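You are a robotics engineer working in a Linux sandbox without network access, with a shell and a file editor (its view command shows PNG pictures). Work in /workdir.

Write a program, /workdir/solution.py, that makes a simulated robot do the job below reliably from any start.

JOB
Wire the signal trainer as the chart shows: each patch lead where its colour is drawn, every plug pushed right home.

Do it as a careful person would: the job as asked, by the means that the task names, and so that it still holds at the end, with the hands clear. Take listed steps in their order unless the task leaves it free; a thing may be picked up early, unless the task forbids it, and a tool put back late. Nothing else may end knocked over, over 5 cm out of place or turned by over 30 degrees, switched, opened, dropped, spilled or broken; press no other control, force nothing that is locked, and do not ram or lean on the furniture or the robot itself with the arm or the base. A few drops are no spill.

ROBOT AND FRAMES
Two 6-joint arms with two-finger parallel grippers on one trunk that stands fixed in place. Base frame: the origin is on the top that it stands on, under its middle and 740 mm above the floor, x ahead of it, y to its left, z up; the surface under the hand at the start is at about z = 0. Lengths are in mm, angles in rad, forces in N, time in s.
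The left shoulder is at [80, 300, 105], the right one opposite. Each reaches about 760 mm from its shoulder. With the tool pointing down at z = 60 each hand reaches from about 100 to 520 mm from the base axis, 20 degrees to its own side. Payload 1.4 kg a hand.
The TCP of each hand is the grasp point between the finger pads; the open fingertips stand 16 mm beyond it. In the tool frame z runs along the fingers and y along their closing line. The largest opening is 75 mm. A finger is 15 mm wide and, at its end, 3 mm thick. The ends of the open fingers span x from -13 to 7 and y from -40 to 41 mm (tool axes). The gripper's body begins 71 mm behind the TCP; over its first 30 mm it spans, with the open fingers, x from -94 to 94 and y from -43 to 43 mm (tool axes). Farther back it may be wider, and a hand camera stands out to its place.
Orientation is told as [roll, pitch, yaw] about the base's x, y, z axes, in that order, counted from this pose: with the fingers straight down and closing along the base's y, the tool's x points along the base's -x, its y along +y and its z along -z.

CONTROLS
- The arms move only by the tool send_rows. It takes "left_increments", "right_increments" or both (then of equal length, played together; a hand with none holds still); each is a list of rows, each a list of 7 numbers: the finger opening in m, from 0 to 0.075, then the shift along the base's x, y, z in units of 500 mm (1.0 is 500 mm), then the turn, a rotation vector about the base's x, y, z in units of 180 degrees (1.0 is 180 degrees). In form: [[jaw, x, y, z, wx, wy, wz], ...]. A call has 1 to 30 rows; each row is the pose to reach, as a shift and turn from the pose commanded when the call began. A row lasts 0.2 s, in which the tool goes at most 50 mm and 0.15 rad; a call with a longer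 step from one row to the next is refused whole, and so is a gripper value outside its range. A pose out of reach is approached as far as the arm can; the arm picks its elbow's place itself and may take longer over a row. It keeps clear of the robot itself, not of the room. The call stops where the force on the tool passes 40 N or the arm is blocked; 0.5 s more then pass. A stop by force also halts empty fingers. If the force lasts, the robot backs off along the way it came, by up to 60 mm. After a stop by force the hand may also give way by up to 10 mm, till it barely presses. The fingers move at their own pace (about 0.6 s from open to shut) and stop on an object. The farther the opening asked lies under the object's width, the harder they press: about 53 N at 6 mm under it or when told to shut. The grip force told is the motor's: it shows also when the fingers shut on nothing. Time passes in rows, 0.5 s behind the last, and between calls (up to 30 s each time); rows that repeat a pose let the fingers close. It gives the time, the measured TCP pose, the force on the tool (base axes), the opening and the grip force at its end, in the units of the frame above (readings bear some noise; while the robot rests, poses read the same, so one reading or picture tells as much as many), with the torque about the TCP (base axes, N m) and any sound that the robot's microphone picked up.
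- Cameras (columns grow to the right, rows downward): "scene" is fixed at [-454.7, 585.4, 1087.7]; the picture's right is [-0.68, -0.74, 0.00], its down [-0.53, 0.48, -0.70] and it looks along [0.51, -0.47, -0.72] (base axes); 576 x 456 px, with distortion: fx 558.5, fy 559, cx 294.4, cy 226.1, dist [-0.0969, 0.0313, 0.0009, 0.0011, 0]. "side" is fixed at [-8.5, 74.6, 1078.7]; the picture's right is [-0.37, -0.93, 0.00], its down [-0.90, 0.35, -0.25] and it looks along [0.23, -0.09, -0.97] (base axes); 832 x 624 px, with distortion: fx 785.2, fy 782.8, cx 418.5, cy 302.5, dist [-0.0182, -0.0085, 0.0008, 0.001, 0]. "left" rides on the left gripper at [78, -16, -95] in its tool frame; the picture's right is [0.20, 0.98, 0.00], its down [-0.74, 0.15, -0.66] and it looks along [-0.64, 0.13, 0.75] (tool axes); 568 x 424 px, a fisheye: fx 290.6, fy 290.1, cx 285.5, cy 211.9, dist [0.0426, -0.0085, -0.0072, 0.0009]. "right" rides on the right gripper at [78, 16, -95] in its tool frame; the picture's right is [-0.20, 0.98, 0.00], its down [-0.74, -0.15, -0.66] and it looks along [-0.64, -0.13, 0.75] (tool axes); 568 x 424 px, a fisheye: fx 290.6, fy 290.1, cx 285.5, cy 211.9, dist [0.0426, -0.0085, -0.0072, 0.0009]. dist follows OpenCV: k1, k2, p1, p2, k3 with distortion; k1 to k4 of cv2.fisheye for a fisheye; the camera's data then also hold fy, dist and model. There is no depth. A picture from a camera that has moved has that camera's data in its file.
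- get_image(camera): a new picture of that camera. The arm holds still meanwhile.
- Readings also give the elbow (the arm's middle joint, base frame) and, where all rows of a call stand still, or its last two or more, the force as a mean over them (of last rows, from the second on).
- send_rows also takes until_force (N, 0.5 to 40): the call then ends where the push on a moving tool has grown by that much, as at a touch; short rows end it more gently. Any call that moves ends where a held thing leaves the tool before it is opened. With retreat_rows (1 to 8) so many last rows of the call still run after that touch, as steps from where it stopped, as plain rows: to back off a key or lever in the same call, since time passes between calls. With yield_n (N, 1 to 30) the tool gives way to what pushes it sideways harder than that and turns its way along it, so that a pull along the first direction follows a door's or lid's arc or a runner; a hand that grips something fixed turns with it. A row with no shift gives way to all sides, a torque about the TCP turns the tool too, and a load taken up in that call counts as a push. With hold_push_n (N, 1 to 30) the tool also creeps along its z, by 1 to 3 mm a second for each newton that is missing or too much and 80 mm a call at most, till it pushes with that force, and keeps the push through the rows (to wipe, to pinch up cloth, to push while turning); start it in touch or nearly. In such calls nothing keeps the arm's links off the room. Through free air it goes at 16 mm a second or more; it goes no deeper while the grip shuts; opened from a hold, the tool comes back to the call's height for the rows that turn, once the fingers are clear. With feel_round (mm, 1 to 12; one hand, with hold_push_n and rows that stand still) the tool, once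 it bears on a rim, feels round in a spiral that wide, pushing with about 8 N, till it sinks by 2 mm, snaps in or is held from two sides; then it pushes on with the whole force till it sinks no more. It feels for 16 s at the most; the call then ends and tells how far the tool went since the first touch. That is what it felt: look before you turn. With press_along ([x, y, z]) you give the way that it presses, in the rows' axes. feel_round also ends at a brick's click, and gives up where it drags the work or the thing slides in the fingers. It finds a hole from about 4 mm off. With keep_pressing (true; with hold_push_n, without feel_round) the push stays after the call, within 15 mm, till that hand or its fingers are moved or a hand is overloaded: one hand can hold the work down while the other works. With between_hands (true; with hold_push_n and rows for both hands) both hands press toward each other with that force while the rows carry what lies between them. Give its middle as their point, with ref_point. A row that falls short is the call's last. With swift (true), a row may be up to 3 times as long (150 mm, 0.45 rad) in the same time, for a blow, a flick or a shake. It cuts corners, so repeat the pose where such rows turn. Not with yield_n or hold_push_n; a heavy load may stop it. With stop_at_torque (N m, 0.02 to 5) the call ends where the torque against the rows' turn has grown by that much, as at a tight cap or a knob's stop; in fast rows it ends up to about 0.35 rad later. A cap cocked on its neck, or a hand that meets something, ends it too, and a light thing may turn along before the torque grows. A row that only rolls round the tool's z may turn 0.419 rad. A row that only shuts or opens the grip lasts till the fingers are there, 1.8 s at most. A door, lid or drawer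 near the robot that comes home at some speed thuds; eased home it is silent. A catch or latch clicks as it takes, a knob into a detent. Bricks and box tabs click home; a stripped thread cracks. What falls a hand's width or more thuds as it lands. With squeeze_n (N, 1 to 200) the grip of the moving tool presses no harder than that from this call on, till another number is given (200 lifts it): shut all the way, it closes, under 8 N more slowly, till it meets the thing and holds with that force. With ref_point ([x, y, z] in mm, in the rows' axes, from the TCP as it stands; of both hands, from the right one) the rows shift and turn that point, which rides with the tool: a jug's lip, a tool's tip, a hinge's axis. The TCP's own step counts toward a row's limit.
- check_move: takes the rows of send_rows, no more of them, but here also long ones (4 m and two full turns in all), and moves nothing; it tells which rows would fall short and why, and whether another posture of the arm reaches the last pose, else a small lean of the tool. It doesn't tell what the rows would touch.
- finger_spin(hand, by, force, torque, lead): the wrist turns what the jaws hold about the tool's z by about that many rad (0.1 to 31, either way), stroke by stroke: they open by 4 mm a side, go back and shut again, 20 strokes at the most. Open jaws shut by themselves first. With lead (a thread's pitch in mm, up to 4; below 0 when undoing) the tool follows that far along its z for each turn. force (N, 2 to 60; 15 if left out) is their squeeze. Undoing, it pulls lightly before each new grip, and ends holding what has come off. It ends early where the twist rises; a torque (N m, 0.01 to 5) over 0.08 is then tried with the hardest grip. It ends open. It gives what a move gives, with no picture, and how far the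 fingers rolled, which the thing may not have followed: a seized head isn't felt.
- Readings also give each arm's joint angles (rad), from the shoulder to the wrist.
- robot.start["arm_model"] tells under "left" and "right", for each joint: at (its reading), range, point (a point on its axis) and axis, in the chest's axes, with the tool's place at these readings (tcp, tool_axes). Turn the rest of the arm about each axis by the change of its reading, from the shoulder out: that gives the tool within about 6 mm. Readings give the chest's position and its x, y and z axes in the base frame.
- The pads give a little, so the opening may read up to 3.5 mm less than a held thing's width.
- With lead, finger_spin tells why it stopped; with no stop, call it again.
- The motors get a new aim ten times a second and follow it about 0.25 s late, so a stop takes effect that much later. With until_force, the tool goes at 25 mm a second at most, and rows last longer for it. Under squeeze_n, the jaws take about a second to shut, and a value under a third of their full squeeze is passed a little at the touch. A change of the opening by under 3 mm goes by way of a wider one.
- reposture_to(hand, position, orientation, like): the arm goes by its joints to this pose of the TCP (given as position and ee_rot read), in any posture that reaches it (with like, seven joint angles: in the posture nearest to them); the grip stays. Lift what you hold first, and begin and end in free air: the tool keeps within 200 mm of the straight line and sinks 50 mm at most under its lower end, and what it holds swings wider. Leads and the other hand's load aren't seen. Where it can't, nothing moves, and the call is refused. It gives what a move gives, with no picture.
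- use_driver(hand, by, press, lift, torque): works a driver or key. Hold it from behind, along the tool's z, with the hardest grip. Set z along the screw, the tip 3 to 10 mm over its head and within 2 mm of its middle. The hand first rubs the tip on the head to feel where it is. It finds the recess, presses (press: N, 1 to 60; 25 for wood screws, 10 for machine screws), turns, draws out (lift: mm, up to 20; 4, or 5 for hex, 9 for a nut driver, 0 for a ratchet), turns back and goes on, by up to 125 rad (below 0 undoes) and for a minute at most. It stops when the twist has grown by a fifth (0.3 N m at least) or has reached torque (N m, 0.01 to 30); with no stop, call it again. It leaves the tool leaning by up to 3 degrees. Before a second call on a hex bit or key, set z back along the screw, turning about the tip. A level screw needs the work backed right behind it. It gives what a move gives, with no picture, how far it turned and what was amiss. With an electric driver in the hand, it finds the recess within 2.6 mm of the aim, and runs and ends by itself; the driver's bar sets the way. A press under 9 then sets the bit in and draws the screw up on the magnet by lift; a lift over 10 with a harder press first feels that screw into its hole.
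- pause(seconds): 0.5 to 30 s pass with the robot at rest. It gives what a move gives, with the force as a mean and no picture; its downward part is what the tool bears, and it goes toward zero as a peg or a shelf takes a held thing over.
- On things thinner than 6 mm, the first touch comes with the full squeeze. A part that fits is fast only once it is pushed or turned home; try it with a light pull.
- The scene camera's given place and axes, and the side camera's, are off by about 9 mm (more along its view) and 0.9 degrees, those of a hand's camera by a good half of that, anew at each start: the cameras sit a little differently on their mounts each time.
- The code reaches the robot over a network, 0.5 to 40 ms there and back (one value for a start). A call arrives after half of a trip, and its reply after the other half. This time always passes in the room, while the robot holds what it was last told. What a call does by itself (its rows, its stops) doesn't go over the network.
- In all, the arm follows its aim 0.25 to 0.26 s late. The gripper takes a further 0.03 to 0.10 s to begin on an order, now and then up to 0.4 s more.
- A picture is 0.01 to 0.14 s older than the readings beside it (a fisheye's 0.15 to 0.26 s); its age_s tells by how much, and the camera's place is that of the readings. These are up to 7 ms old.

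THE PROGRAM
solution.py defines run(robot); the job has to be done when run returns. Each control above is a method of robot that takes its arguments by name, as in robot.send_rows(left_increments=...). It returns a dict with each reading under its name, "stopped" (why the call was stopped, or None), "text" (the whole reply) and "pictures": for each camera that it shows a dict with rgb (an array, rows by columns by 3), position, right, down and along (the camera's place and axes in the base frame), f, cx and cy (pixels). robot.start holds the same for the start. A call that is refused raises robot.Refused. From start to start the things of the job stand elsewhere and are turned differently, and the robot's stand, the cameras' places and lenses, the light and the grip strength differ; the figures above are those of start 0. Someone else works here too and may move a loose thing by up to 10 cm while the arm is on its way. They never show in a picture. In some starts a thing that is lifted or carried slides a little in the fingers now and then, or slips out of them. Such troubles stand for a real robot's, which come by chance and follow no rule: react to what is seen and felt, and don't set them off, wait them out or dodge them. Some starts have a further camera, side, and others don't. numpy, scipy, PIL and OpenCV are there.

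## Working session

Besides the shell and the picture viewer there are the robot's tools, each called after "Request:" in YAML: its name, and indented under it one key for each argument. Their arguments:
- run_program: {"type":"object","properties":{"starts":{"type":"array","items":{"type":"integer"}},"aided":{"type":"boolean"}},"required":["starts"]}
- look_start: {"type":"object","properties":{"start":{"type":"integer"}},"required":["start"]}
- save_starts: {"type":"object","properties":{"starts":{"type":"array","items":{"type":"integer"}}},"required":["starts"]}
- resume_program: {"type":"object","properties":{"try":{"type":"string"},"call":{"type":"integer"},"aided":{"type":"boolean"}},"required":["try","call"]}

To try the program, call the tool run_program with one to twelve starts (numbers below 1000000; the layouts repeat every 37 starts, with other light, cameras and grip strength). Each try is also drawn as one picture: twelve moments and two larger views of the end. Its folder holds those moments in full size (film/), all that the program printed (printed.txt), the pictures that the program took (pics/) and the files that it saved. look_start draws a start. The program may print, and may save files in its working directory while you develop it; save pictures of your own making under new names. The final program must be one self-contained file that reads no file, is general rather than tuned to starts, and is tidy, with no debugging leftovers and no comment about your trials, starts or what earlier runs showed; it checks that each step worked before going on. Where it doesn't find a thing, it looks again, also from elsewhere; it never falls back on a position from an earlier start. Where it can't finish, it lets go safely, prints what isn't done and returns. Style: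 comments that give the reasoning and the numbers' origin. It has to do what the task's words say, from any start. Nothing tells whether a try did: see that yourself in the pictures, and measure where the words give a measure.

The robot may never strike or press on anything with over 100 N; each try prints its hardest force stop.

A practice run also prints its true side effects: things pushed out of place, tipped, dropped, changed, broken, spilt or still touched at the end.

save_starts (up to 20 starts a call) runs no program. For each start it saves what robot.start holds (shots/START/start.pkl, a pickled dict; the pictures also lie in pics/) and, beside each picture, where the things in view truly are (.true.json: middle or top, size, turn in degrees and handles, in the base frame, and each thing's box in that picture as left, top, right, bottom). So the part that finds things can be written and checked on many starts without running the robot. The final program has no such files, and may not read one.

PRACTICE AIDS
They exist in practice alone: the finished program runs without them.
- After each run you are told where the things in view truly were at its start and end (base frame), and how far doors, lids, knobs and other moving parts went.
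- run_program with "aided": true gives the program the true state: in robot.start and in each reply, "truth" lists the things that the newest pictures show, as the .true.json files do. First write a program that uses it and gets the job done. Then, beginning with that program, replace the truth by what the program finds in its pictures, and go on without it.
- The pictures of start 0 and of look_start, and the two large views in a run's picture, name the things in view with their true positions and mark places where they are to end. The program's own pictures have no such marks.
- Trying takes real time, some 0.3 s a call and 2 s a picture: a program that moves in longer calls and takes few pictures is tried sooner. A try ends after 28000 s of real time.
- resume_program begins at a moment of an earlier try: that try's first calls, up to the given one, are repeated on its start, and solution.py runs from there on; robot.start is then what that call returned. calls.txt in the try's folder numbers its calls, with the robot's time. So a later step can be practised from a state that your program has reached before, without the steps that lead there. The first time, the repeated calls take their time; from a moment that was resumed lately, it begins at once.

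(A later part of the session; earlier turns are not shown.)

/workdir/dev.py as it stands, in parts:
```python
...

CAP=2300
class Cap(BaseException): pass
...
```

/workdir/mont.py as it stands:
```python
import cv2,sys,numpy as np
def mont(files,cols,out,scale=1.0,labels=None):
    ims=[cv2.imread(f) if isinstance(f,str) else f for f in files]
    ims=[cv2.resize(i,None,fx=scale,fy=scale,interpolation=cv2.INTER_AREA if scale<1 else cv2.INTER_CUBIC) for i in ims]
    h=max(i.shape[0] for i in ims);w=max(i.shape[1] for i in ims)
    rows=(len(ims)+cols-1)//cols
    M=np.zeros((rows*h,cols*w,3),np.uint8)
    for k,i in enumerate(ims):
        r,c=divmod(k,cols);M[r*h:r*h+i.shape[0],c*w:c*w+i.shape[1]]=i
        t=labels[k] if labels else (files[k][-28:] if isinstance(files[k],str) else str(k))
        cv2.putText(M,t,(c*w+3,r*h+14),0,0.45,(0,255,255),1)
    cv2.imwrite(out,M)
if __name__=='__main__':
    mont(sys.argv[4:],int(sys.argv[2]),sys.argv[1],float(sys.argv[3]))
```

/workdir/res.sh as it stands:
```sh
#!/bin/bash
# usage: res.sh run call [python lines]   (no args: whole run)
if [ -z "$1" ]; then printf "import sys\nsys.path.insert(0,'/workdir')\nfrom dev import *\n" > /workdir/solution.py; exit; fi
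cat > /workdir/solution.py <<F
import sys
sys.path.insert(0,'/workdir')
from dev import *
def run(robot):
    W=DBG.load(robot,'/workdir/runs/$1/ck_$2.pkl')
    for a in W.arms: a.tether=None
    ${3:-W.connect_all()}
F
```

```bash
cd /workdir && cat src/c_panel.py src/d_plug.py
```

```text
# ---------------------------------------------------------------- the trainer's panel

# The trainer's frame stands on the table under the middle of the controller's row of sockets,
# x toward the chart, y to the left. Its sizes were measured with the calibrated hand cameras.
TOP = 51.
CASE = np.array([[-129., -143.5, 0.], [38.5, 143.5, TOP]])
MIDDLE = np.r_[CASE.mean(0)[:2], TOP]
SOCKETS = np.array([[0, 122.5 - 35 * i, TOP] for i in range(8)]
                   + [[-66.9, y, TOP] for y in (114, 76, 19, -19, -76, -114)])
LABELS = ['24 V', 'IN 1', 'IN 2', 'OUT 1', 'OUT 2', 'OUT 3', 'COM 1', 'COM 2',
          'MOTOR +', 'MOTOR -', 'SENSOR +', 'SENSOR -', 'LAMP +', 'LAMP -']
KNOBS = np.array([[-100., 95.], [-100., 0.], [-100., -95.]])    # motor, sensor and lamp, 25 mm high
COLLARS = 'rggyyykkrkrkrk'
COLLAR_RADIUS = 7.1
# How a collar darkens the white panel, as a direction in log RGB.
COLLAR_TINTS = {'r': (.13, .7, .7), 'g': (.72, .36, .6), 'y': (.02, .2, .98), 'k': (.58, .58, .58)}


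def collar_maps(plan, step):
    """For each collar colour, how much each spot of a plan view looks like such a socket."""
    plan = np.log(plan.astype(np.float32) + 12)
    n = int(13 / step) + 1
    x, y = np.mgrid[-n:n + 1, -n:n + 1] * step
    r, contrast = np.hypot(x, y), []
    for k in range(6):
        sector = np.cos(np.arctan2(y, x) - k * np.pi / 3) > .8
        inner, outer = sector & (r > 2.9) & (r < 6.7), sector & (r > 9.3) & (r < 12.5)
        contrast.append(cv2.filter2D(plan, -1, outer / outer.sum() - inner / inner.sum()))
    contrast = np.array(contrast)
    all_round = np.clip(np.sort(contrast[..., 2], 0)[:3].mean(0) / .45, 0, 1)
    tint = unit(np.median(contrast, 0))
    return {k: (all_round * np.clip(1 - norm(tint - v) / .55, 0, 1)).astype(np.float32)
            for k, v in COLLAR_TINTS.items()}


def search_panel(view, area, step, yaws):
    """Best (score, x, y, yaw) of the socket pattern within area = (x0, x1, y0, y1)."""
    spots = grid(*area, step, TOP)
    maps = {k: cv2.dilate(m, np.ones((int(6 / step),) * 2))
            for k, m in collar_maps(sample(view.rgb, view.project(spots)), step).items()}
    best = (0., 0., 0., 0.)
    for yaw in yaws:
        shifts = np.round(SOCKETS @ turn(2, yaw).T / step).astype(int)
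        total = sum(np.roll(maps[k], -s[:2], (0, 1)) for s, k in zip(shifts, COLLARS))
        i = np.unravel_index(cv2.blur(total, (3, 3)).argmax(), total.shape)
        best = max(best, (total[i], *spots[i][:2], yaw))
    return best


def across(vectors, runs):
    return vectors - (vectors * runs).sum(-1, keepdims=True) * runs


def resect(view, points, pixels, scale, shift=25., twist=.08, guess=None, runs=0.):
    """The view moved so that the points fall on the pixels; errors over `scale` px count less.

    For a point on a line, `runs` gives the line's direction in the picture, in which it is free.
    """
    def moved(x):
        return view.at(view.t + x[:3] * shift, exp_rot(x[3:] * twist) @ view.R)

    def misfit(x):
        e = across(moved(x).project(points) - pixels, runs)
        size = norm(e)[:, None] / scale + 1e-9
        return np.r_[(e * np.sqrt(np.log1p(size * size)) / size).ravel() * 2 / scale, x]
    guess = guess or view
    return moved(least_squares(misfit, np.r_[(guess.t - view.t) / shift, log_rot(guess.R @ view.R.T) / twist]).x)


def collar_centres(view, span):
    """Pixels of the collars whose rims are found within `span` mm of where `view` expects them."""
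    out = heading(np.arange(32) * np.pi / 16)
    radii = COLLAR_RADIUS + np.arange(-span - 1, span + 1.01, .25)
    blue = sample(view.rgb[..., 2].astype(np.float32),
                  view.project(SOCKETS[:, None, None] + out[:, None] * radii[:, None]))
    slope = 4 * ndimage.gaussian_filter1d(np.log(blue + 40), 1.6, order=1, mode='nearest')[..., 4:-4]
    peak = slope.argmax(2)
    inner = np.clip(peak, 1, slope.shape[2] - 2)
    a, b, c = (np.take_along_axis(slope, (inner + j)[..., None], 2)[..., 0] for j in (-1, 0, 1))
    rim = radii[4:-4][inner] + .25 * np.clip(.5 * (a - c) / (a - 2 * b + c - 1e-9), -1, 1) - COLLAR_RADIUS
    model, found = out + UP, {}
    for i, seen in enumerate((peak == inner) & (b > .1)):
        weight = seen * 1.
        for scale in (1.5, 1, .6, .4, .3):
            x = np.linalg.lstsq(np.vstack([model * weight[:, None], UP]), np.r_[rim[i] * weight, 0], rcond=None)[0]
            weight = seen / (1 + ((rim[i] - model @ x) / scale) ** 2)
        if (seen & (abs(rim[i] - model @ x) < .4)).sum() >= 20 and abs(x[2]) < .9:
            found[i] = view.project(SOCKETS[i] + x * [1, 1, 0])
    return found


def find_collars(view, reach):
    """Socket numbers and pixels, from a view (in the trainer's frame) up to `reach` mm off."""
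    score, x, y, yaw = search_panel(view, (-100 - reach, 30 + reach, -150 - reach, 150 + reach), 1.,
                                    np.arange(-8, 8.1, 2) * DEG)
    if score < 2:
        return {}
    view = view.within(vec(x, y, 0), turn(2, yaw))
    spots = grid(-95, 30, -150, 150, 1., TOP)
    maps, found = collar_maps(sample(view.rgb, view.project(spots)), 1.), {}
    for i, k in enumerate(COLLARS):
        near = maps[k] * (norm(spots - SOCKETS[i]) < 12)
        if near.max() > .25:
            found[i] = view.project(spots[near > .9 * near.max()].mean(0))
    for scale, span in ((4., 3), (.7, 2)):
        if len(found) >= 4:
            view = resect(view, SOCKETS[list(found)], np.array(list(found.values())), scale)
            found = collar_centres(view, span)
    return {i: uv for i, uv in found.items() if norm(view.project(SOCKETS[i]) - uv) < 1.}


class Print:
    """The panel's lettering as the cameras saw it while bare: a landmark once plugs hide the collars."""
    STEP, HALF = .5, 18                 # mm per pixel; pixels from a patch's middle to its edge

    def __init__(self, views):
        self.spots = grid(CASE[0, 0] - 15, CASE[1, 0] + 15, CASE[0, 1] - 15, CASE[1, 1] + 15, self.STEP, TOP)
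        self.ink = np.ma.median(np.ma.stack([self.plan(view) for view in views]), 0).filled(0).astype(np.float32)
        flat = ((norm(self.spots[..., None, :2] - KNOBS).min(-1) > 24)
                & (box_distance(self.spots * [1, 1, .5], *CASE) < -9))
        corners = cv2.goodFeaturesToTrack(self.ink, 110, .02, 15, mask=flat.astype(np.uint8), blockSize=15)
        # Marks are (row, column, direction of the line that they lie on, if any).
        self.marks = [(i, j, 0 * UP) for j, i in corners[:, 0].astype(int)]
        slopes = [ndimage.uniform_filter(slope ** 2, 2 * self.HALF) for slope in np.gradient(self.ink)]
        for axis in (0, 1):
            line = (flat & (slopes[axis] < .2 * slopes[1 - axis]) & (self.ink < -.05)
                    & (self.ink == ndimage.minimum_filter1d(self.ink, 9, 1 - axis)))
            self.marks += [(*at, np.eye(3)[axis]) for at in np.argwhere(line) if at[axis] % self.HALF == 0]

    def plan(self, view, spots=None):
        uv = view.project(self.spots if spots is None else spots)
        shade = np.log(sample(view.rgb.min(-1).astype(np.float32), uv) + 25)
        seen = (sample(view.sight, uv) > .9).astype(np.float32)
        return np.ma.array(smooth(shade, .8) - smooth(shade * seen, 10) / (smooth(seen, 10) + 1e-6), mask=seen == 0)

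    def matches(self, view, reach, lines):
        """Points of the print, the pixels at which they show within `reach` mm of the expected,
        and how their lines run there."""
        plan, found = self.plan(view).filled(0).astype(np.float32), []
        a, b = self.HALF, self.HALF + int(reach / self.STEP)
        for i, j, run in self.marks:
            window = plan[i - b:i + b + 1, j - b:j + b + 1]
            score = cv2.matchTemplate(window, self.ink[i - a:i + a + 1, j - a:j + a + 1], cv2.TM_CCOEFF_NORMED)
            score -= (np.tensordot(run[:2], np.indices(score.shape) - b + a, 1) / 20) ** 2
            u, v = np.unravel_index(score.argmax(), score.shape)
            if score[u, v] > .75 and 0 < min(u, v) and max(u, v) < len(score) - 1 and (lines or not run.any()):
                low, high = score[[u - 1, u], [v, v - 1]], score[[u + 1, u], [v, v + 1]]
                peak = [u, v] + .5 * (low - high) / (low + high - 2 * score[u, v] - 1e-9)
                shown = view.project(self.spots[i, j] + vec(*(peak - b + a) * self.STEP, 0) + np.outer([0, 1], run))
                found.append(np.r_[self.spots[i, j], shown[0], unit(shown[1] - shown[0])])
        return np.split(np.reshape(found, (-1, 7)), [3, 5], 1)

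    def search(self, view, reach=120):
        """The view moved over the panel, by up to `reach` mm and 24 degrees, to where the print fits best."""
        def coarse(plan):
            return cv2.resize(np.clip(plan, -.4, .1).astype(np.float32), None, fx=.25, fy=.25, interpolation=cv2.INTER_AREA)
        low, high = self.spots[0, 0] - reach, self.spots[-1, -1] + reach
        plan, ink = coarse(self.plan(view, grid(low[0], high[0], low[1], high[1], self.STEP, TOP)).filled(0)), coarse(self.ink)
        fits, step = [], 4 * self.STEP
        for yaw in np.arange(-24, 24.1, 1.5) * DEG:
            spots = grid(low[0], high[0], low[1], high[1], step) @ turn(2, yaw).T
            score = cv2.matchTemplate(sample(plan, (spots - low)[..., 1::-1] / step), ink - ink.mean(), cv2.TM_CCORR)
            fits.append((score.max(), yaw, np.unravel_index(score.argmax(), score.shape)))
        _, yaw, shift = max(fits)
        return view.within(turn(2, yaw) @ vec(*np.multiply(shift, step) - reach, 0), turn(2, yaw))

    def register(self, view):
        """A view (in the trainer's frame) moved to where it truly was, or None if too little shows."""
        moved = view
        for reach, scale in ((12, 2.), (3.5, .8), (2, .5)):
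            points, pixels, runs = self.matches(moved, reach, reach < 4)    # some lines lie only 7 mm apart
            if len(points) > 2:
                moved = resect(view, points, pixels, scale, 4., .015, moved, runs)
        fits, corner = norm(across(moved.project(points) - pixels, runs)) < 1, ~runs.any(1)
        return moved if (fits & corner).sum() >= max(6 - (fits & ~corner).sum() / 2, 2) else None


# ---------------------------------------------------------------- seeing plugs

# A plug's frame lies in the middle of its square body, x toward the pin's tip.
HALF_BODY = np.array([13., 6., 6.])
ROUNDING = 1.5
TIP = 30.
# Shares of red, green and blue under white balance, and how far from them a pixel may lie.
HUES = {'red': ((.66, .18, .16), .36), 'yellow': ((.485, .40, .115), .26),
        'blue': ((.175, .29, .535), .22), 'green': ((.215, .49, .295), .16),
        'white': ((.333, .333, .333), .055), 'black': ((.333, .333, .333), .15)}
BRIGHT, GREYS = ('red', 'yellow', 'blue', 'green'), ('black', 'white')
TABLE_HUE = np.array([.30, .366, .334])


def smooth(image, sigma):
    return cv2.GaussianBlur(image, (0, 0), sigma)


def ramp(x, zero, one):
    return np.clip((x - zero) / (one - zero), 0, 1)


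def colour_layers(view, colour):
    """Layers: how well a pixel fits a lead's colour, then its shade and two hue measures."""
    rgb = smooth(view.rgb.astype(np.float32), .6) / view.arm.white.astype(np.float32) + 1.5
    hue, shade = rgb / rgb.sum(-1, keepdims=True), np.log(rgb.mean(-1))
    centre, reach = HUES[colour]
    fits = ramp(norm(hue - centre), reach, .3 * reach)
    if colour in GREYS:
        # Shade is judged against the table nearby, which evens out shadows and exposure.
        table = (norm(hue - TABLE_HUE) < .022)[::4, ::4].astype(np.float32)
        usual = (shade[::4, ::4] * table).sum() / table.sum() if table.sum() > 200 else np.percentile(shade, 85) - .5
        level = (smooth(shade[::4, ::4] * table, 5) + .02 * usual) / (smooth(table, 5) + .02)
        above = shade - cv2.resize(level, shade.shape[::-1])
        if colour == 'white':
            fits = fits * ramp(above, -.25, .2)
        else:                           # a deep shadow is as dark as the plug, but it is still green
            grey = ramp(hue[..., 1], TABLE_HUE[1], 1 / 3)
            fits = fits * ramp(above, 0, -.4) * ramp(grey - .55 * above, .6, 1.05)
    return np.dstack([fits, shade / .4, (hue[..., 1] - hue[..., 0]) / .066,
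                      (hue[..., 1] - hue[..., 2]) / .1]).astype(np.float32)


def all_layers(view):
    return {colour: colour_layers(view, colour) for colour in HUES}


class Clutter:
    """Tells for points of the table or the panel how plainly a lead covers them in all of some views."""

    def __init__(self, bench, views):
        self.bench, self.maps = bench, []
        for view in views:
            fits = np.array([colour_layers(view, colour)[..., 0] for colour in HUES]) * view.sight
            self.maps.append((view, np.dstack([fits.max(0), fits[:4].max(0)])))     # the panel is white and black

    def __call__(self, points):
        floor = self.bench.floor(points)
        points = points * [1, 1, 0] + (floor[..., None] + 6) * UP
        covered = np.min([ramp(sample(fits, view.project(points)), .3, .7) for view, fits in self.maps], 0)
        return np.where(floor > 0, covered[..., 1], covered[..., 0])


def plug_axes(x):
    """x: middle (3), bearing of the pin, its dip, roll about it."""
    return turn(2, x[..., 3]) @ turn(1, x[..., 4]) @ turn(0, x[..., 5])


def plug_fit(view, layers, middle, axes, blur, shows=lambda points: 1.):
    """(support, length) of the outlines of plugs at many poses: support / length is 1 at best.

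    The outline of the body and the sleeve behind it must part the lead's colour from other
    colours; the bare pin must differ from what lies beside it and beyond its tip. Only what
    `shows` past the fingers counts.
    """
    ray = unit(middle - view.t)[:, None]
    edges = inv(axes)
    across = np.cross(ray, edges)
    seen, across = norm(across), unit(across)
    corner = (np.sign(across @ axes) * (1 - np.eye(3)) * (HALF_BODY - ROUNDING)) @ edges + ROUNDING * across
    which = [0] * 5 + [1, 1, 2, 2]
    along = edges[:, which] * np.array([-10, -5, 0, 5, 10, -3.3, 3.3, -3.3, 3.3])[:, None]
    axis, side = edges[:, :1], across[:, :1]
    along = np.concatenate([along, axis * np.array([-16., -19.5, -25.])[:, None]], 1)
    rim = np.concatenate([corner[:, which], side * np.array([3.7, 2.8, 1.8])[:, None]], 1)
    out = across[:, which + [0] * 3]
    depth = np.minimum(blur, np.r_[[9.] * 9, 3.7, 2.8, 1.8])[:, None]
    points = middle[:, None] + np.array([[along + s * (rim + d * out) for s in (1, -1)] for d in (-depth, blur)])
    inside, outside = sample(layers, view.project(points))[..., 0]
    weight = seen[:, which + [0] * 3] * np.r_[[5.] * 9, 3, 3, 3] * shows(points[0]) * np.ones_like(inside)
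    support, length = ((inside - outside) * weight).sum((0, 2)), weight.sum((0, 2))

    onward = np.cross(side, ray)
    pin = axis * np.array([19., 22.5, 26., TIP - 1])[:, None]
    pin[:, 3:] -= onward * (blur - .6)
    beyond = axis * (TIP - 1) + onward * (blur + 1)
    points = np.concatenate([pin - .7 * side, pin + .7 * side, pin - (2.5 + blur) * side,
                             pin + (2.5 + blur) * side, beyond], 1)
    f = sample(layers, view.project(middle[:, None] + points))[..., 1:]
    f, beyond = f[:, :16].reshape(-1, 4, 4, 3), f[:, 16]

    def differs(a, b):
        return np.tanh(norm(a - b))
    stands_out = (np.minimum(differs(f[:, :2], f[:, 2:3]), differs(f[:, :2], f[:, 3:])).mean(1)
                  * ramp(norm(f[:, :2, :, 1:]).mean(1), 2., 1.))
    ends = np.minimum(differs(beyond, f[:, 2, 3]), differs(beyond, f[:, 3, 3]))
    # Seen from behind, the body hides the pin's root, or all of it.
    clear = (np.array([19., 22.5, 26., TIP - 1]) - HALF_BODY[0]) * seen[:, :1] - 6 * (ray * axis).sum(-1)
    weight = np.array([6., 6., 6., 12.]) * ramp(clear, 0, 1.5) * shows(middle[:, None] + pin)
    return support + (stands_out * weight).sum(1) - ends * weight[:, 3], length + weight.sum(1)


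def reversed_by(view, layers, middle, axis):
    """0 to 1: how much more plainly a cable runs on from the plug's tip than from its rear."""
    ray = unit(middle - view.t)
    side = unit(np.cross(ray, axis))
    angle = np.arange(-60, 61, 10)[:, None, None] * DEG
    along, across = (np.cos(a) * np.cross(side, ray) + np.sin(a) * side for a in (angle, angle + np.pi / 2))
    line = TIP * axis + along * np.array([4., 8, 12, 16])[:, None]
    on, left, right = (sample(layers, view.project(middle + np.array([line + d * across, -line - d * across])))[..., 0]
                       for d in (0, 4, -4))
    tip, rear = (on - np.maximum(left, right)).mean(-1).max(-1)
    return np.clip(tip - rear, 0, 1)


def optimise(score, x, spread, rounds=14, size=240):
    """Cross-entropy search; score(population, blur) is asked with ever sharper outlines."""
    random = np.random.default_rng(0)
    shape = np.diag(spread)
    for blur in np.geomspace(2.5, .7, rounds):
        population = x + random.standard_normal((size, len(x))) @ shape
        best = population[np.argsort(-score(population, blur))[:size // 8]]
        cov = .7 * (best - x).T @ (best - x) / len(best) + .3 * shape.T @ shape
        x, shape = best.mean(0), np.linalg.cholesky(cov + 1e-12 * np.eye(len(x))).T
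    return x


def resting_height(x):
    """Height of a plug's middle over the surface on which its body or its pin rests."""
    down = plug_axes(x)[..., 2, :]
    return np.maximum(abs(down) @ (HALF_BODY - ROUNDING) + ROUNDING, 2 - (TIP - 1) * down[..., 0])


def fit_plug(sights, x, floor, freedom):
    """Refines a plug's pose x in (view, layers) pairs; returns it and its worst fit in them.

    With `freedom` near 0 the plug lies flat at the height `floor`; at 1 its cable may have
    tipped it up, rolled it or lifted it off.
    """
    def fits(population, blur):
        return np.array([plug_fit(v, layers, population[:, :3], plug_axes(population), blur)
                         for v, layers in sights])

    def score(population, blur):
        support, length = np.swapaxes(fits(population, blur), 0, 1)
        lifted = population[:, 2] - floor - resting_height(population)
        return ((support - .3 * length).sum(0) - 4 * np.log1p((lifted / 2) ** 2) - 3 * np.minimum(lifted + 2, 0) ** 2
                - 2 * ((population[:, 4:] / freedom / [.3, .45]) ** 2).sum(1))
    best = optimise(score, x, [2.5, 2.5, 1 + 2 * freedom, .2, .2 * freedom, .3 * freedom], rounds=16)
    support, length = fits(best[None], 1.5)[..., 0].T
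    backward = np.mean([reversed_by(*sight, best[:3], plug_axes(best)[:, 0]) for sight in sights])
    return best, (support / length).min() - .35 * backward


def plug_candidates(view, layers, middles):
    """The few poses, at these middles and of any heading, that best fit a flat plug."""
    i, angle = combos(np.arange(len(middles)), np.arange(24) * np.pi / 12)
    poses = np.c_[middles[i], angle, np.zeros((len(i), 2))]
    fits = np.concatenate([np.divide(*plug_fit(view, layers, part[:, :3], plug_axes(part), 2.5))
                           for part in np.array_split(poses, len(poses) // 4000 + 1)])
    chosen = []
    while len(chosen) < 8 and fits.max() > .25:
        chosen.append(poses[fits.argmax()])
        fits[(norm(poses[:, :3] - chosen[-1][:3]) < 14) & (np.cos(angle - chosen[-1][3]) > 0)] = 0
    return chosen


# How far a plug may stand proud of its socket (mm), and how it may be turned in it.
RISES, TWISTS = np.arange(-1, 7.1, .25), np.arange(0, 90, 5) * DEG
COLLAR_HEIGHT = 1.3
PROUD = 1.4                         # a plug that is home measures up to 1 mm, one on a cable 1.8 to 3.5


def seat_fit(view, layers, socket, colour):
    """How plainly a plug's lower edge shows over the socket's collar, for each twist and rise.

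    The view is told in the trainer's frame, with the layers of all colours. Whatever its colour,
    the collar is darker than the plug, in whose shadow it lies. From 28 to 55 degrees above the
    panel, this tells the rise to 0.5 mm; other views count for nothing.
    """
    others = [layers[c][..., 0] for c in BRIGHT if c != colour and c[0] != COLLARS[socket]]
    layers = np.dstack([layers[colour][..., :2], (1 - np.max(others, 0)) * view.sight])
    ray = unit(SOCKETS[socket] - view.t)
    face = (TWISTS[:, None] + np.arange(4) * np.pi / 2)[:, None, :, None]
    out, along = heading(face), heading(face + np.pi / 2)
    below = unit(np.cross(along, ray))
    below *= np.sign((below * (out - UP)).sum(-1, keepdims=True))
    edge = (SOCKETS[socket] + (6 - ROUNDING) * out + np.linspace(-3.6, 3.6, 7)[:, None] * along + ROUNDING * below
            + (COLLAR_HEIGHT + ROUNDING + RISES)[:, None, None, None] * UP)
    below = below * max(.6, 1.2 * norm(SOCKETS[socket] - view.t) / view.focal[0])
    body, inside, outside = (sample(layers, view.project(p)) for p in (edge + 4 * UP, edge - below, edge + below))
    weight = ramp(-out @ unit(ray * [1, 1, 0]), .3, 1) * body[..., 0] * outside[..., 2]
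    telling = ramp(abs(np.arcsin(-ray[2]) - 41 * DEG), 18 * DEG, 12 * DEG) * (norm(SOCKETS[socket] - view.t) < 280)
    return (np.tanh(np.maximum(inside - outside, 0)[..., 1]) * weight).mean(-1).sum(-1) * telling


def foot_cables(view, layers, socket, colour):
    """Whether a cable shows, and whether it would, for each bright colour and point round a plug's foot.

    An arch may cross such a point in one view, but only a cable that lies there does so in all.
    """
    ring = SOCKETS[socket] + 8.5 * heading(np.arange(24) * np.pi / 12) + 2.5 * UP
    along = np.arange(-10, 50, 1.5)[:, None]
    line = ring + along[..., None] * unit(view.t - ring) - SOCKETS[socket]
    in_plug = (norm(line[..., :2]) < np.where(line[..., 2] < 30, 8.3, 4)) & (line[..., 2] > -.5) & (line[..., 2] < 40)
    hidden, backed = (in_plug & (along > 0)).any(0), (in_plug & (along <= 0)).any(0)
    uv = view.project(ring)
    covers = np.array([ramp(sample(layers[c], uv)[..., 0], .15, .6) for c in BRIGHT])
    alike = np.array([[c == colour or c[0] == COLLARS[socket]] for c in BRIGHT])
    telling = (~hidden & ~(backed & alike) & ((covers.max(0) < .5) | (covers > .5))
               & (sample(view.sight, uv) > 0) & (norm(view.t - SOCKETS[socket]) < 300))
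    return np.array([covers * telling, telling])


def standing(view, layers, socket):
    """How plainly a plug stands in a socket: over 0.7 in a free view, under 0.5 if the socket is bare."""
    points = SOCKETS[socket] + np.array([[0, 2, 4], [16, 20, 24]])[..., None, None] * UP + 3 * heading(np.arange(6) * np.pi / 3)
    return sample(layers, view.project(points))[..., 0].mean((1, 2)).min()


def seat_of(fit, twist):
    """(plainness, twist, rise) of the best fit; a plug seldom turns from the twist it was left at."""
    fit = fit * (.7 + .3 * np.cos(4 * (TWISTS - twist)))[:, None]
    i, j = np.unravel_index(fit.argmax(), fit.shape)
    return fit[i, j], TWISTS[i], RISES[j]
```

```bash
cd /workdir && cat src/e_bench.py
```

```text
# ---------------------------------------------------------------- what the hands must keep clear of

CHART_LEAN, CHART_HALF_WIDTH, CHART_HEIGHT = 30.5 * DEG, 214., 270.
PAD = np.array([1., 0., 11.])       # middle of the fingertips' pads, in the tool frame
PIN = TIP - HALF_BODY[0]
OPENINGS = 28., 20.                 # around a plug: with 8 mm to spare a side, or 4 mm in a crowd
SHUT = 6.                           # fingers hide least when nearly shut; a cable still slips through
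GRIP_BACK = 5.                      # gripped so far behind its middle, a plug ends well between the pads


def held_plug(grip):
    """Middle and axes, in the tool frame, of a plug held at grip = (x, y, z, slant)."""
    return grip[..., :3], turn(1, grip[..., 3] - np.pi / 2)


def held_tip(grip):
    middle, axes = held_plug(grip)
    return middle + TIP * axes[..., 0]


def turned(grip, slant):
    """The grips after turning to these slants; the plug turns about a point 10 mm behind its middle."""
    return np.c_[grip[:3] + 10 * vec(np.sin(slant) - np.sin(grip[3]), 0, np.cos(slant) - np.cos(grip[3])), slant]


def finger_rear(z):
    return np.interp(-z, [-16, 35, 58], [-5, -48, -96])


def finger_shape(opening):
    """One finger as measured from pictures: (level, front and rear, inner and outer face, xyz)."""
    z = np.linspace(16, -58, 11)[:, None]
    up = (16 - z) / 74
    x = np.c_[7 + 0 * z, finger_rear(z)]
    return np.stack([vec(x, opening / 2, z), vec(x, opening / 2 + 3 + np.c_[24 * up ** 1.5, 10 * up], z)], 2)


def past_fingers(eye, points, opening):
    """1 for points (tool frame) that the hand's camera sees past the nearer finger, 0 for others."""
    part = np.maximum((np.sign(eye[1]) * opening / 2 - points[..., 1]) / (eye[1] - points[..., 1]), 0)
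    x, _, z = np.moveaxis(points + part[..., None] * (eye - points), -1, 0)
    return ramp(np.maximum(x - 7, z - 16), -1, 1)


def hand_spheres(opening, camera):
    """The hand as spheres (x, y, z, radius); their margin grows with the distance from the fingertips."""
    spheres = []
    for front, rear in finger_shape(opening)[:, :, 1]:
        ring, radius = [front, rear, rear * [1, -1, 1], front * [1, -1, 1], front], (16 - front[2]) / 12
        for a, b in zip(ring, ring[1:]):
            spheres += [(*point, radius) for point in np.linspace(a, b, int(norm(b - a) / (7 + 2 * radius)) + 2)[1:]]
    spheres += [(x, y, z, 14) for x in (-88, -44, 0) for y in (-38, 0, 38) for z in (-72, -95)]
    spheres += [(-44, 0, -130, 40), (*camera + [4, 0, -5], 21)]
    spheres += [(x, camera[1] * x / 80, -101, 12) for x in (25, 45, 65)]
    return np.array(spheres)


def tip_drop(R, opening):
    """How far the lowest corner of the fingertips lies under the TCP."""
    return -(R[..., 2, :] @ vec(*combos([-5, 7], [-3 - opening / 2, 3 + opening / 2], 16)).T).min(-1)


def open_sight(view, margin=7):
    """1 where a hand camera's picture shows the room, 0 where it shows the hand or the lens's rim."""
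    lens, hidden = view.at(*view.arm.camera()), np.zeros(view.rgb.shape[:2], np.uint8)
    for side in (1, -1):
        uv = lens.project(finger_shape(view.width) * [1, side, 1])
        for level in range(len(uv) - 1):
            cv2.fillConvexPoly(hidden, cv2.convexHull(uv[level:level + 2].reshape(-1, 2).astype(np.int32)), 1)
    rail = lens.project(vec(7, np.linspace(-70, 70, 9), -65))
    cv2.fillPoly(hidden, [np.vstack([rail, rail[::-1] + [0, 300]]).astype(np.int32)], 1)
    hidden[norm(np.indices(hidden.shape).T - view.centre[::-1]).T > 1.07 * view.focal[0]] = 1
    return 1 - cv2.dilate(hidden, np.ones((2 * margin + 1,) * 2)).astype(np.float32)


def box_distance(points, low, high):
    over = np.maximum(low - points, points - high)
    return norm(np.maximum(over, 0)) + np.minimum(over.max(-1), 0)


def post_distance(points, xy, radius, top):
    return np.maximum(norm(points[..., :2] - xy) - radius, points[..., 2] - top)


class Tether:
    """The cable of a held plug, wound about the fingers as about a drum.

    It leaves them on the side away from the pin (`way`) and runs to `anchor`: the seated other
    plug if `fixed`, else where the rest of the lead lies.
    """
    LENGTH, DRUM = 320., 38.

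    def __init__(self, arm, q, way, anchor, fixed):
        self.kin, self.anchor, self.fixed = arm.kin, anchor, fixed
        self.exit = np.pi * (way < 0)
        self.bearing = 0.
        wound = self.along(q[None])[1][0]
        self.bearing = wrap(wound) + q[0] - q[5] + self.exit

    def along(self, q):
        """The anchor's bearing, the winding and the spare length at postures (last axis but one)."""
        p, R = self.kin.forward(q)
        to = self.anchor - p - R @ [-25, 0, -25]
        bearings = np.unwrap(np.insert(bearing(to), 0, self.bearing, -1))[..., 1:]
        wound = bearings - (q[..., 0] - q[..., 5]) - self.exit
        flat = norm(to[..., :2]) + self.DRUM * np.maximum(abs(wound) - 70 * DEG, 0)
        # The bends behind the two plugs take about 45 mm.
        return bearings, wound, self.LENGTH - 45 - np.hypot(flat, to[..., 2]) * self.fixed

    def after(self, q):
        moved = copy.copy(self)
        moved.bearing = self.along(q)[0][-1]
        return moved

    def cost(self, q):
        _, wound, spare = self.along(q)
        # Wound by more than half a turn, a fixed cable pulls hard enough to turn the plug in the fingers.
        return (3 * np.maximum(abs(wound) / (130 * DEG) - 1, 0) ** 2 + 5 * np.maximum(1 - spare / 80, 0) ** 2
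                + self.fixed * np.maximum(abs(wound) - np.pi, 0) * 6).max(-1)


Grasp = collections.namedtuple('Grasp', 'cost p R grip opening')


class Bench:
    """Where the trainer, the chart and the table's edges are, and which sockets are filled."""

    def __init__(self, arms):
        self.arms = arms
        self.t, self.yaw = np.zeros(3), 0.
        self.chart = None               # foot of the chart's face: (middle, yaw)
        self.edges = []                 # (outward normal, offset): walls may stand at the table's edges
        self.seated = {}                # socket: colour
        self.twists = {}                # socket: bearing of a side of its plug, in the trainer's frame
        self.random, self.restless = np.random.default_rng(0), 0.

    def whim(self, n):
        """Random surcharges, so that what has failed is not tried the same way again."""
        return self.restless * self.random.random(n)

    @property
    def R(self):
        return turn(2, self.yaw)

    def local(self, points):
        return (points - self.t) @ self.R

    def world(self, points):
        return points @ self.R.T + self.t

    def floor(self, points):
        """Height of the surface under points: the panel or the table."""
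        return TOP * (box_distance(self.local(points) * [1, 1, 0] + UP, *CASE) < 0)

    def clearance(self, points, floor=0.):
        """Distance of points from everything above the `floor`, which is the table or the panel."""
        local = self.local(points)
        gaps = [post_distance(points, (0, 0), 55, 2000)]        # the pole of the cameras
        gaps += [box_distance(local, *CASE)] * (floor < TOP)
        gaps += [post_distance(local, xy, 12, TOP + 25) for xy in KNOBS]
        gaps += [post_distance(local, SOCKETS[i, :2], 8, TOP + 38) for i in self.seated]
        for arm in self.arms:
            gaps += [post_distance(points, arm.kin.base[:2], 62, 165),
                     box_distance(points - arm.kin.base, [-38, -102, -20], [38, 102, 15])]
        if self.chart is None:          # until it is found, it may stand anywhere behind the trainer
            behind, half_width = local - [55, 0, 0], 330
        else:
            behind, half_width = (points - self.chart[0]) @ turn(2, self.chart[1]), CHART_HALF_WIDTH
        gaps += [behind @ [-np.cos(CHART_LEAN), 0, np.sin(CHART_LEAN)]]
        gaps[-1] = np.maximum.reduce([gaps[-1], abs(behind[..., 1]) - half_width, behind[..., 2] - CHART_HEIGHT])
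        gaps += [offset - points @ normal for normal, offset in self.edges]
        return np.minimum.reduce(gaps)

    def shown(self, eye, points):
        """Whether points lie in the open, with nothing known between them and the eye."""
        way = points[:, None] + np.arange(0, 130, 8)[:, None] * unit(eye - points)[:, None]
        return (self.clearance(way).min(1) > 1) & (unit(eye - points)[:, 2] > .45)

    def thicket(self, points):
        """0 to 1: whether seated leads may arch up to these points; they stand 100 to 145 mm high."""
        beside = box_distance(self.local(points) * [1, 1, 0] + UP, *CASE)
        return bool(self.seated) * ramp(beside, 70, 30) * ramp(points[..., 2], 150, 120)

    def room(self, arm, q, opening, floor=None, grip=None):
        """Least clearance of hand and elbow, and of a plug held at `grip`, at motor angles q.

        The fingertips may touch the `floor`, if one is given.
        """
        spheres = hand_spheres(opening, arm.mount.t)
        if grip is not None:
            spheres = np.vstack([spheres, np.r_[held_tip(grip), 3], np.r_[(held_tip(grip) + grip[:3]) / 2, 7]])
        q = q + arm.bend(q)
        (p, R), joints = arm.kin.forward(q), arm.kin.joints(q)
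        points = p[..., None, :] + spheres[:, :3] @ inv(R)
        # The motor of the wrist's second joint stands out from the wrist centre.
        motor = apply(turn(2, q[..., 0]) @ turn(1, arm.kin.plane(q)[1]), [70, 0, 0])[..., None, :]
        points = np.concatenate([points, joints[..., 3:, :], joints[..., 3:, :] + motor], -2)
        radii = np.r_[spheres[:, 3], 42, 45]
        height = points[..., 2] + (0 if floor is None else np.r_[ramp(spheres[:, 2], -30, 0) * 20, 0, 0] - floor)
        shoulder, upper = joints[..., :1, :], joints[..., 1:2, :] - joints[..., :1, :]
        along = np.clip(((points - shoulder) * upper).sum(-1) / (upper * upper).sum(-1), 0, 1)
        own_arm = norm(points - shoulder - along[..., None] * upper) - 45
        hand = (np.minimum.reduce([self.clearance(points, floor or 0), height, own_arm]) - radii).min(-1)
        return np.minimum(hand, self.clearance(joints[..., 1, :]) - 50)     # a folded arm's elbow swings back

    def cost(self, arm, q, opening, wanted=10., floor=None, tether=None):
        """Price of passing through the postures q (last axis but one): infinite if impossible."""
        margin = arm.kin.margin(q).min(-1)
        cost = np.full(margin.shape, np.inf)
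        possible = margin > .035
        if possible.any():
            room = self.room(arm, q[possible], opening, floor).min(-1)
            cost[possible] = np.where(room < 0, np.inf, 2 * ramp(room, wanted, 0) ** 2
                                      + ramp(margin[possible], .2, .035) ** 2)
        return cost + (tether.cost(q) if tether else 0)

    # ------------------------------------------------------------ choosing poses

    def viewpoints(self, arm, target, distances, lowest, tilts=(-40, -25, -10, 5, 15)):
        """Postures in which the target shows just ahead of the fingers, and their prices."""
        side, tilt, distance = combos(bearing(arm.kin.base - target) + np.arange(-100, 101, 20) * DEG,
                                      np.array(tilts) * DEG, distances)
        R = tool_axes(side, tilt)
        p = target - apply(R, arm.mount.t + distance[:, None] * unit(vec(-.35, -arm.mount.t[1] / 200, 1)))
        q = arm.solve(p, R)
        cost = self.cost(arm, q[:, None], arm.jaw, wanted=40) + np.where(p[:, 2] < lowest, np.inf, 0)
        return q, cost + ramp(-tilt, -.2, .7) ** 2 + 3 * self.thicket(p + R @ PAD)

    def straddles(self, arm, plug, opening, along, way, lean, roll, skew):
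        """Poses of the open fingers about a plug, `along` mm ahead of its middle, and their prices."""
        pose = plug.pose
        R = turn(2, pose[3] + skew) @ turn(0, roll) @ tool_axes((way < 0) * np.pi, way * lean)
        # The fingertips go down to the floor, unless the plug hangs well above it.
        spot = pose[:3] + along * plug_axes(pose)[:, 0]
        height = max(plug.floor, spot[2] - 13) + tip_drop(R, 12)
        p = spot - R[:, :, 0] - R[:, :, 2] * ((spot[2] - R[:, 2, 0] - height) / R[:, 2, 2])[:, None]
        q = arm.solve(p[:, None] + np.array([0, 30])[:, None] * UP, R[:, None])
        tips = vec(*combos([-5, 1, 7], np.outer([-1, 1], np.linspace(min(10, opening / 2), opening / 2 + 4, 4)), 13))
        return p, R, (self.cost(arm, q, opening, floor=plug.floor) + self.whim(len(p))
                      + 25 * plug.clutter(p[:, None] + tips @ inv(R)).mean(1))

    def grasps(self, arm, plug, opening):
        """Ways to take a plug so that it can be turned upright, cheapest first.

        The slant is the pin's angle from the fingers' direction toward the camera side. The
        hand leans over the plug's cable end if it can, so that little turning is left to do.
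        """
        pose, wide = plug.pose, opening > 24
        way, lean, roll, skew = combos([1, -1], np.r_[-30:10:10, 10:41:5] * DEG, np.arange(-20, 21, 10) * DEG,
                                       np.array([-30, -15, 0, 15, 30] if wide else [0]) * DEG)
        p, R, cost = self.straddles(arm, plug, opening, -GRIP_BACK, way, lean, roll, skew)
        grip = np.c_[apply(inv(R), pose[:3] - p) * [1, 0, 1], way * (np.pi / 2 - pose[4] - lean)]
        cost += (ramp(abs(grip[:, 3]), 55 * DEG, 110 * DEG) * 4 + (roll / (13 * DEG)) ** 2
                 + (skew / (16 * DEG)) ** 2 + 1.5 * (not wide))
        cost[lean > np.where(way > 0, 31, 41) * DEG] = np.inf       # the fingers' sloping edge limits this
        return [Grasp(cost[i], p[i], R[i], grip[i], opening) for i in np.argsort(cost) if cost[i] < np.inf]

    def any_grasp(self, arm, plug):
        """The best way to get hold of a hemmed-in plug by its sleeve or its body."""
        way, lean, roll, skew = combos([1, -1], *[np.arange(-n, n + 1, 15) * DEG for n in (30, 30, 45)])
        found = []
        for along, opening, surcharge in ((-19, 20, 1), (-19, 13, 2.5), (-7, 28, 0), (-7, 20, 1.5), (-7, 15, 4),
                                          (7, 28, .3), (7, 20, 1.8), (7, 15, 4)):
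            p, R, cost = self.straddles(arm, plug, opening, along, way, lean, roll, skew)
            cost += surcharge + (lean / .6) ** 2 + (roll / .4) ** 2 + (skew * 20 / opening / .45) ** 2
            found.append(Grasp(cost.min(), p[cost.argmin()], R[cost.argmin()], None, opening))
        return min(found, key=lambda grasp: grasp.cost)

    def crowding(self, points, clutter, takers):
        """Price of leaving a plug on the points (last axis but one), for one of these arms to take it."""
        crowd = clutter(points[..., None, :] + 18 * heading(np.arange(4) * np.pi / 2)).mean((-1, -2))
        reach = np.min([abs(norm(points.mean(-2) - arm.kin.base) - 330) for arm in takers], 0)
        return 8 * ramp(self.clearance(points).min(-1), 65, 0) + 10 * crowd + 10 * ramp(reach, 110, 250)

    def clearings(self, arm, plug, grasp, anchor, takers):
        """Where to lay down a plug so that it is easy to take, as (price, p, R, its pose there)."""
        at = plug.pose[:3]
        x, y, yaw = combos(np.arange(-240, 241, 20.), np.arange(-240, 241, 20.), np.arange(-60, 61, 30) * DEG)
        spots = at + vec(x, y, -plug.floor)
        along = spots[:, None] + np.array([-40, -15, 10, 35])[:, None] * heading(plug.pose[3] + yaw)[:, None]
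        # The cable comes from the anchor and turns the plug round unless the pin points away from it.
        against = 1 - (unit(spots - anchor) * heading(plug.pose[3] + yaw)).sum(-1)
        cost = (self.crowding(along, plug.clutter, takers) + norm(spots - at) / 80 + abs(yaw)
                + against + 10 * ramp(norm(spots - anchor), 200, 280) + self.whim(len(spots)))
        best = np.argsort(np.where(norm(spots - at) > 30, cost, np.inf))[:150]
        p, R = spots[best] + apply(turn(2, yaw[best]), grasp.p - at), turn(2, yaw[best]) @ grasp.R
        cost = cost[best] + self.cost(arm, arm.solve(p, R)[:, None], grasp.opening, 20., 0.)
        found = []
        for i in np.argsort(cost)[:10]:
            laid = plug._replace(pose=np.r_[spots[best[i], :2], 6, plug.pose[3] + yaw[best[i]], 0, 0], floor=0., sure=False)
            then = min([again.cost for taker in takers for again in self.grasps(taker, laid, OPENINGS[0])[:1]] + [15])
            found.append((cost[i] + then, p[i], R[i], laid))
        return sorted((way for way in found if way[0] < np.inf), key=lambda way: way[0])

    def open_spot(self, arm, socket, clutter, takers):
        """A free place on the table that an arm reaches, within a lead's length of a socket."""
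        hole = self.world(SOCKETS[socket]) * [1, 1, 0]
        spots = hole + grid(-260, 261, -260, 261, 20.).reshape(-1, 3)
        around = spots[:, None] + 30 * heading(np.arange(6) * np.pi / 3) + 6 * UP
        return spots[np.argmin(self.crowding(around, clutter, takers) + self.crowding(around, clutter, [arm])
                               + 20 * ramp(norm(spots - hole), 190, 270) + self.whim(len(spots)))]

    def over(self, arm, spot, heights, near):
        """The easiest posture that holds the hand over a spot at one of these heights, the first preferred."""
        side, tilt, rank, short = combos(np.arange(12) * np.pi / 6, np.arange(-75, 76, 15) * DEG,
                                         np.arange(len(heights)), [0, 60, 120])
        p = spot * [1, 1, 0] - short[:, None] * heading(bearing(spot - arm.kin.base)) + np.array(heights)[rank, None] * UP
        q = arm.solve(p, tool_axes(side, tilt))
        cost = self.cost(arm, q[:, None], 12, 30.) + 2 * rank + short / 15 + norm((q - near)[:, 3:])
        if cost.min() == np.inf:
            raise Setback('the hand cannot be held over a free place')
        return q[cost.argmin()]

    def pivots(self, arm, grip, goal, near, tether):
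        """Ways to turn a held plug to the slant `goal` against a wall of the trainer.

        The pin's tip creeps up the wall while the hand swings up and in: first till the plug is
        nearly upright, then tilting. Returns (price, direction of the push, p, R, grips) along it.
        """
        walls = ([(x, s * CASE[1, 1], -s * np.pi / 2) for s in (1, -1) for x in np.linspace(-112, 22, 6)]
                 + [(CASE[0, 0], y, 0.) for y in np.linspace(-126, 126, 9)])
        wall, skew, dip = combos(np.arange(len(walls)), np.array([-20, 0, 20]) * DEG, np.array([35, 42, 50]) * DEG)
        x, y, push = np.array(walls)[wall].T
        spot, push = self.world(vec(x, y, 0)), push + self.yaw + skew
        way, part = 1 if grip[3] > goal else -1, np.linspace(0, 1, 9)
        last = way * 10 * DEG - goal
        first = way * np.minimum(np.pi / 2 - dip - way * grip[3], way * last)
        R = tool_axes(push[:, None] + (way < 0) * np.pi, first[:, None] + ramp(part, .35, 1) * (last - first[:, None]))
        grips = turned(grip, grip[3] + part * (goal - grip[3]))
        p = (spot - 2 * heading(push))[:, None] + (TOP - 22 + 9 * part)[:, None] * UP - apply(R, held_tip(grips))
        cost = (self.cost(arm, arm.solve(p[:, ::2], R[:, ::2]), 12, wanted=6, tether=tether) + (norm(spot - near) / 140) ** 2
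                + abs(skew) * 2 + ramp(dip, 50 * DEG, 35 * DEG) ** 2 + self.whim(len(p)))
        return [(cost[i], heading(push[i]), p[i], R[i], grips) for i in np.argsort(cost)[:8] if cost[i] < np.inf]

    def insertions(self, arm, socket, slants, tether=None, sides=None, opening=18, middle=(PAD, [10, 0, 19])):
        """Ways to hold a plug upright over a socket, as (price, camera side, slant), cheapest first.

        Until the plug's `middle` in the hand is known, it is taken to be the worst for the room
        when it is home, and the worst for the reach when it hovers.
        """
        hole, rest = self.world(SOCKETS[socket]), copy.copy(self)
        rest.seated = self.seated.keys() - {socket}
        side, slant = combos(bearing(arm.kin.base - hole) + np.arange(-120, 121, 10) * DEG if sides is None else sides, slants)
        R = tool_axes(side, -slant)
        q = arm.solve(hole + np.outer([TIP - PIN + 4, TIP + 22], UP) - apply(R[:, None], middle), R[:, None])
        cost = (rest.cost(arm, q, opening, 15., tether=tether) + ((slant - 21 * DEG) / (12 * DEG)) ** 2
                + .1 * q[:, 0, 5] ** 2 + self.whim(len(q)))
        return [(cost[i], side[i], slant[i]) for i in np.argsort(cost) if cost[i] < np.inf]

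    def slant_for(self, arm, socket):
        """The best slant for an arm at a socket, such that 5 degrees more or less will do as well; or None."""
        ways = self.insertions(arm, socket, np.arange(5, 36, 5) * DEG)
        slants = {round(slant / DEG) for _, _, slant in ways}
        return next((slant for _, _, slant in ways if {round(slant / DEG) + d for d in (-5, 5)} <= slants), None)


def panel_white(views):
    """A camera's colour cast, from the brighter half of the white panel (views in its frame)."""
    spots = grid(-110, 25, -130, 130, 5., TOP)
    paper = np.concatenate([sample(v.rgb, v.project(spots)) for v in views]).reshape(-1, 3).astype(float)
    paper = np.median(paper[paper.sum(1) >= np.median(paper.sum(1))], 0) + 1
    return paper / paper.mean()


def find_edges(views):
    """Straight ends of the table's green top near the trainer, as (normal, offset) in its frame."""
    spots = grid(-480, 421, -520, 521, 5.)
    table, seen = np.zeros((2,) + spots.shape[:2], bool)
    for view in views:
        rgb = smooth(sample(view.rgb, view.project(spots)) / panel_white([view]), .7)
        shows = rgb.min(-1) > 0
        green = norm(rgb / (rgb.sum(-1, keepdims=True) + 1e-9) - TABLE_HUE) < .025
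        table |= ndimage.binary_opening(green, np.ones((7, 7)))
        seen |= shows
    edges = []
    for side in (0, np.pi / 2, -np.pi / 2) if table.sum() > 2000 else ():
        normals = heading(side + np.arange(-15, 15.1, .5) * DEG)
        reach = np.sort(spots[table] @ normals.T, 0)
        i = reach[-150:].var(0).argmin()        # the true edge has most of the table right along it
        beyond = spots @ normals[i] - reach[-60, i]
        if (seen & (beyond > 20) & (beyond < 30)).sum() > 200:
            edges.append((normals[i], reach[-60, i]))
    return edges
```

```bash
cd /workdir && cat src/f_chart.py; python3 sm.py 044 | tail -150 | cut -c1-170 | grep -a "DONE\|CAP\|^04\|start" | head -40
```

```text
# ---------------------------------------------------------------- the chart

# The chart draws the panel 1.153 times its size. Spots on it are told (up the face, to the left)
# from the middle of the drawing, which is 160 mm above the table.
DOTS = SOCKETS[:, :2] * 1.153 + [37, 0]
CHART_MIDDLE = 160.
# The chart's inks, as parts of the paper's brightness.
INKS = {'red': (.9, .25, .25), 'yellow': (1.1, .9, .27), 'blue': (.27, .45, .9),
        'green': (.23, .58, .33), 'white': (1.1, 1.1, 1.1), 'black': (.24, .24, .25)}


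def on_chart(pose, spots):
    """Base-frame points of spots, for poses of the chart: middle (3), yaw, lean, roll."""
    face = vec(0, spots[..., 1], spots[..., 0])
    points = face.reshape(-1, 3) @ inv(plug_axes(pose)) + pose[..., None, :3]
    return points.reshape(pose.shape[:-1] + face.shape)


def circle(radius, n):
    return radius * heading((np.arange(n) + .5) * 2 * np.pi / n)[:, :2]


def find_chart(bench, view):
    """The chart's pose in one view, from the pattern of its dots, and their mean contrast."""
    ink = np.dstack([smooth(np.log(view.rgb.min(-1) + np.float32(10)), .8), view.sight])

    def score(poses, blur):
        # Every dot has a dark or coloured rim that ends 9 mm from its middle.
        n = 5 if blur > 2.5 else 10
        spots = DOTS[:, None, None] + np.array([circle(7.5 - blur, n), circle(10 + blur, n)])
        values = sample(ink, view.project(on_chart(poses, spots)))
        contrast = np.clip(values[..., 1, :, 0] - values[..., 0, :, 0], 0, .6).mean(-1)
        return ((contrast * (values[..., 1].min((-1, -2)) > .9)).mean(-1)
                - .01 * (((poses[:, 4:] - [CHART_LEAN, 0]) / [.06, .03]) ** 2).sum(-1))
    x, y, z, yaw = combos(np.arange(130, 330, 8.), np.arange(-130, 131, 5.), CHART_MIDDLE + np.arange(-12, 13, 6),
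                          np.array([-12, -4, 4, 12]) * DEG)
    poses = np.c_[bench.world(vec(x, y, z)), vec(bench.yaw + yaw, CHART_LEAN, 0)]
    rough = np.concatenate([score(part, 3.) for part in np.array_split(poses, 8)])
    fits = np.array([optimise(score, poses[i], [8, 4, 6, .07, .04, .02], rounds=20, size=300)
                     for i in np.argsort(-rough)[:4]])
    return fits[score(fits, .7).argmax()], score(fits, .7).max()


def chart_foot(sights):
    """Middle and yaw of the foot of the chart's face, as fits (pose, view) pairs together."""
    def pose(x):
        return np.r_[x, CHART_LEAN, 0]
    x = least_squares(lambda x: np.concatenate([
        (view.project(on_chart(pose(x), DOTS)) - view.project(on_chart(seen, DOTS))).ravel()
        for seen, view in sights]), sights[0][0][:4], x_scale=[1, 1, 1, .01]).x
    return on_chart(pose(x), np.array([-x[2] / np.cos(CHART_LEAN), 0])), x[3]


def read_chart(sights):
    """{colour: (socket, socket)} as drawn, or None unless every lead is plain to read."""
    step, corner = 1.5, np.array([-70., -180.])
    spots, sheets = grid(corner[0], 65, corner[1], 180, step)[..., :2], []
    for pose, view in sights:
        uv = view.project(on_chart(pose, spots))
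        sheet, seen = sample(view.rgb.astype(np.float32), uv), sample(view.sight, uv) > .9
        paper = smooth(cv2.morphologyEx(smooth(sheet, 1), cv2.MORPH_CLOSE, np.ones((19, 19))), 3)
        sheets.append(np.ma.array(sheet / (paper + 1), mask=np.dstack([~seen] * 3)))
    sheet = np.ma.median(np.ma.stack(sheets), 0).filled(9).astype(np.float32)

    def colours(spots):
        return sample(sheet, ((spots - corner) / step)[..., ::-1])

    def match(spots, ink):
        return ramp(norm(colours(spots) - ink), .5, .2).mean(-1)
    if colours(DOTS[:, None] + circle(6, 6)).max() > 2:     # a dot shows in no view
        return None
    lines = DOTS[:, None, None] + np.linspace(.2, .8, 13)[:, None] * (DOTS - DOTS[:, None])[:, :, None]
    wiring = {}
    for colour, ink in INKS.items():
        # A plug fills its dot to the middle, where a free socket is drawn with a dark hole.
        dots = np.minimum(match(DOTS[:, None] + circle(1, 3), ink), match(DOTS[:, None] + circle(4.5, 6), ink))
        pairs = np.triu(np.minimum.outer(dots, dots) * (1 + match(lines, ink)), 1)
        second, best = np.argsort(pairs, None)[-2:]
        DBG.read.append((round(pairs.flat[best], 2), round(pairs.flat[second], 2)))  #DBG
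        if pairs.flat[best] < .6 or pairs.flat[second] > .75 * pairs.flat[best]:
            return None
        wiring[colour] = tuple(int(i) for i in np.unravel_index(best, pairs.shape))
    return wiring if len({i for pair in wiring.values() for i in pair}) == 2 * len(wiring) else None
```

```bash
cd /workdir && sed -i 's/^CAP=2300/CAP=2500/' dev.py && ./res.sh && cat solution.py && cp -r src src_045
```

```text
import sys
sys.path.insert(0,'/workdir')
from dev import *
```

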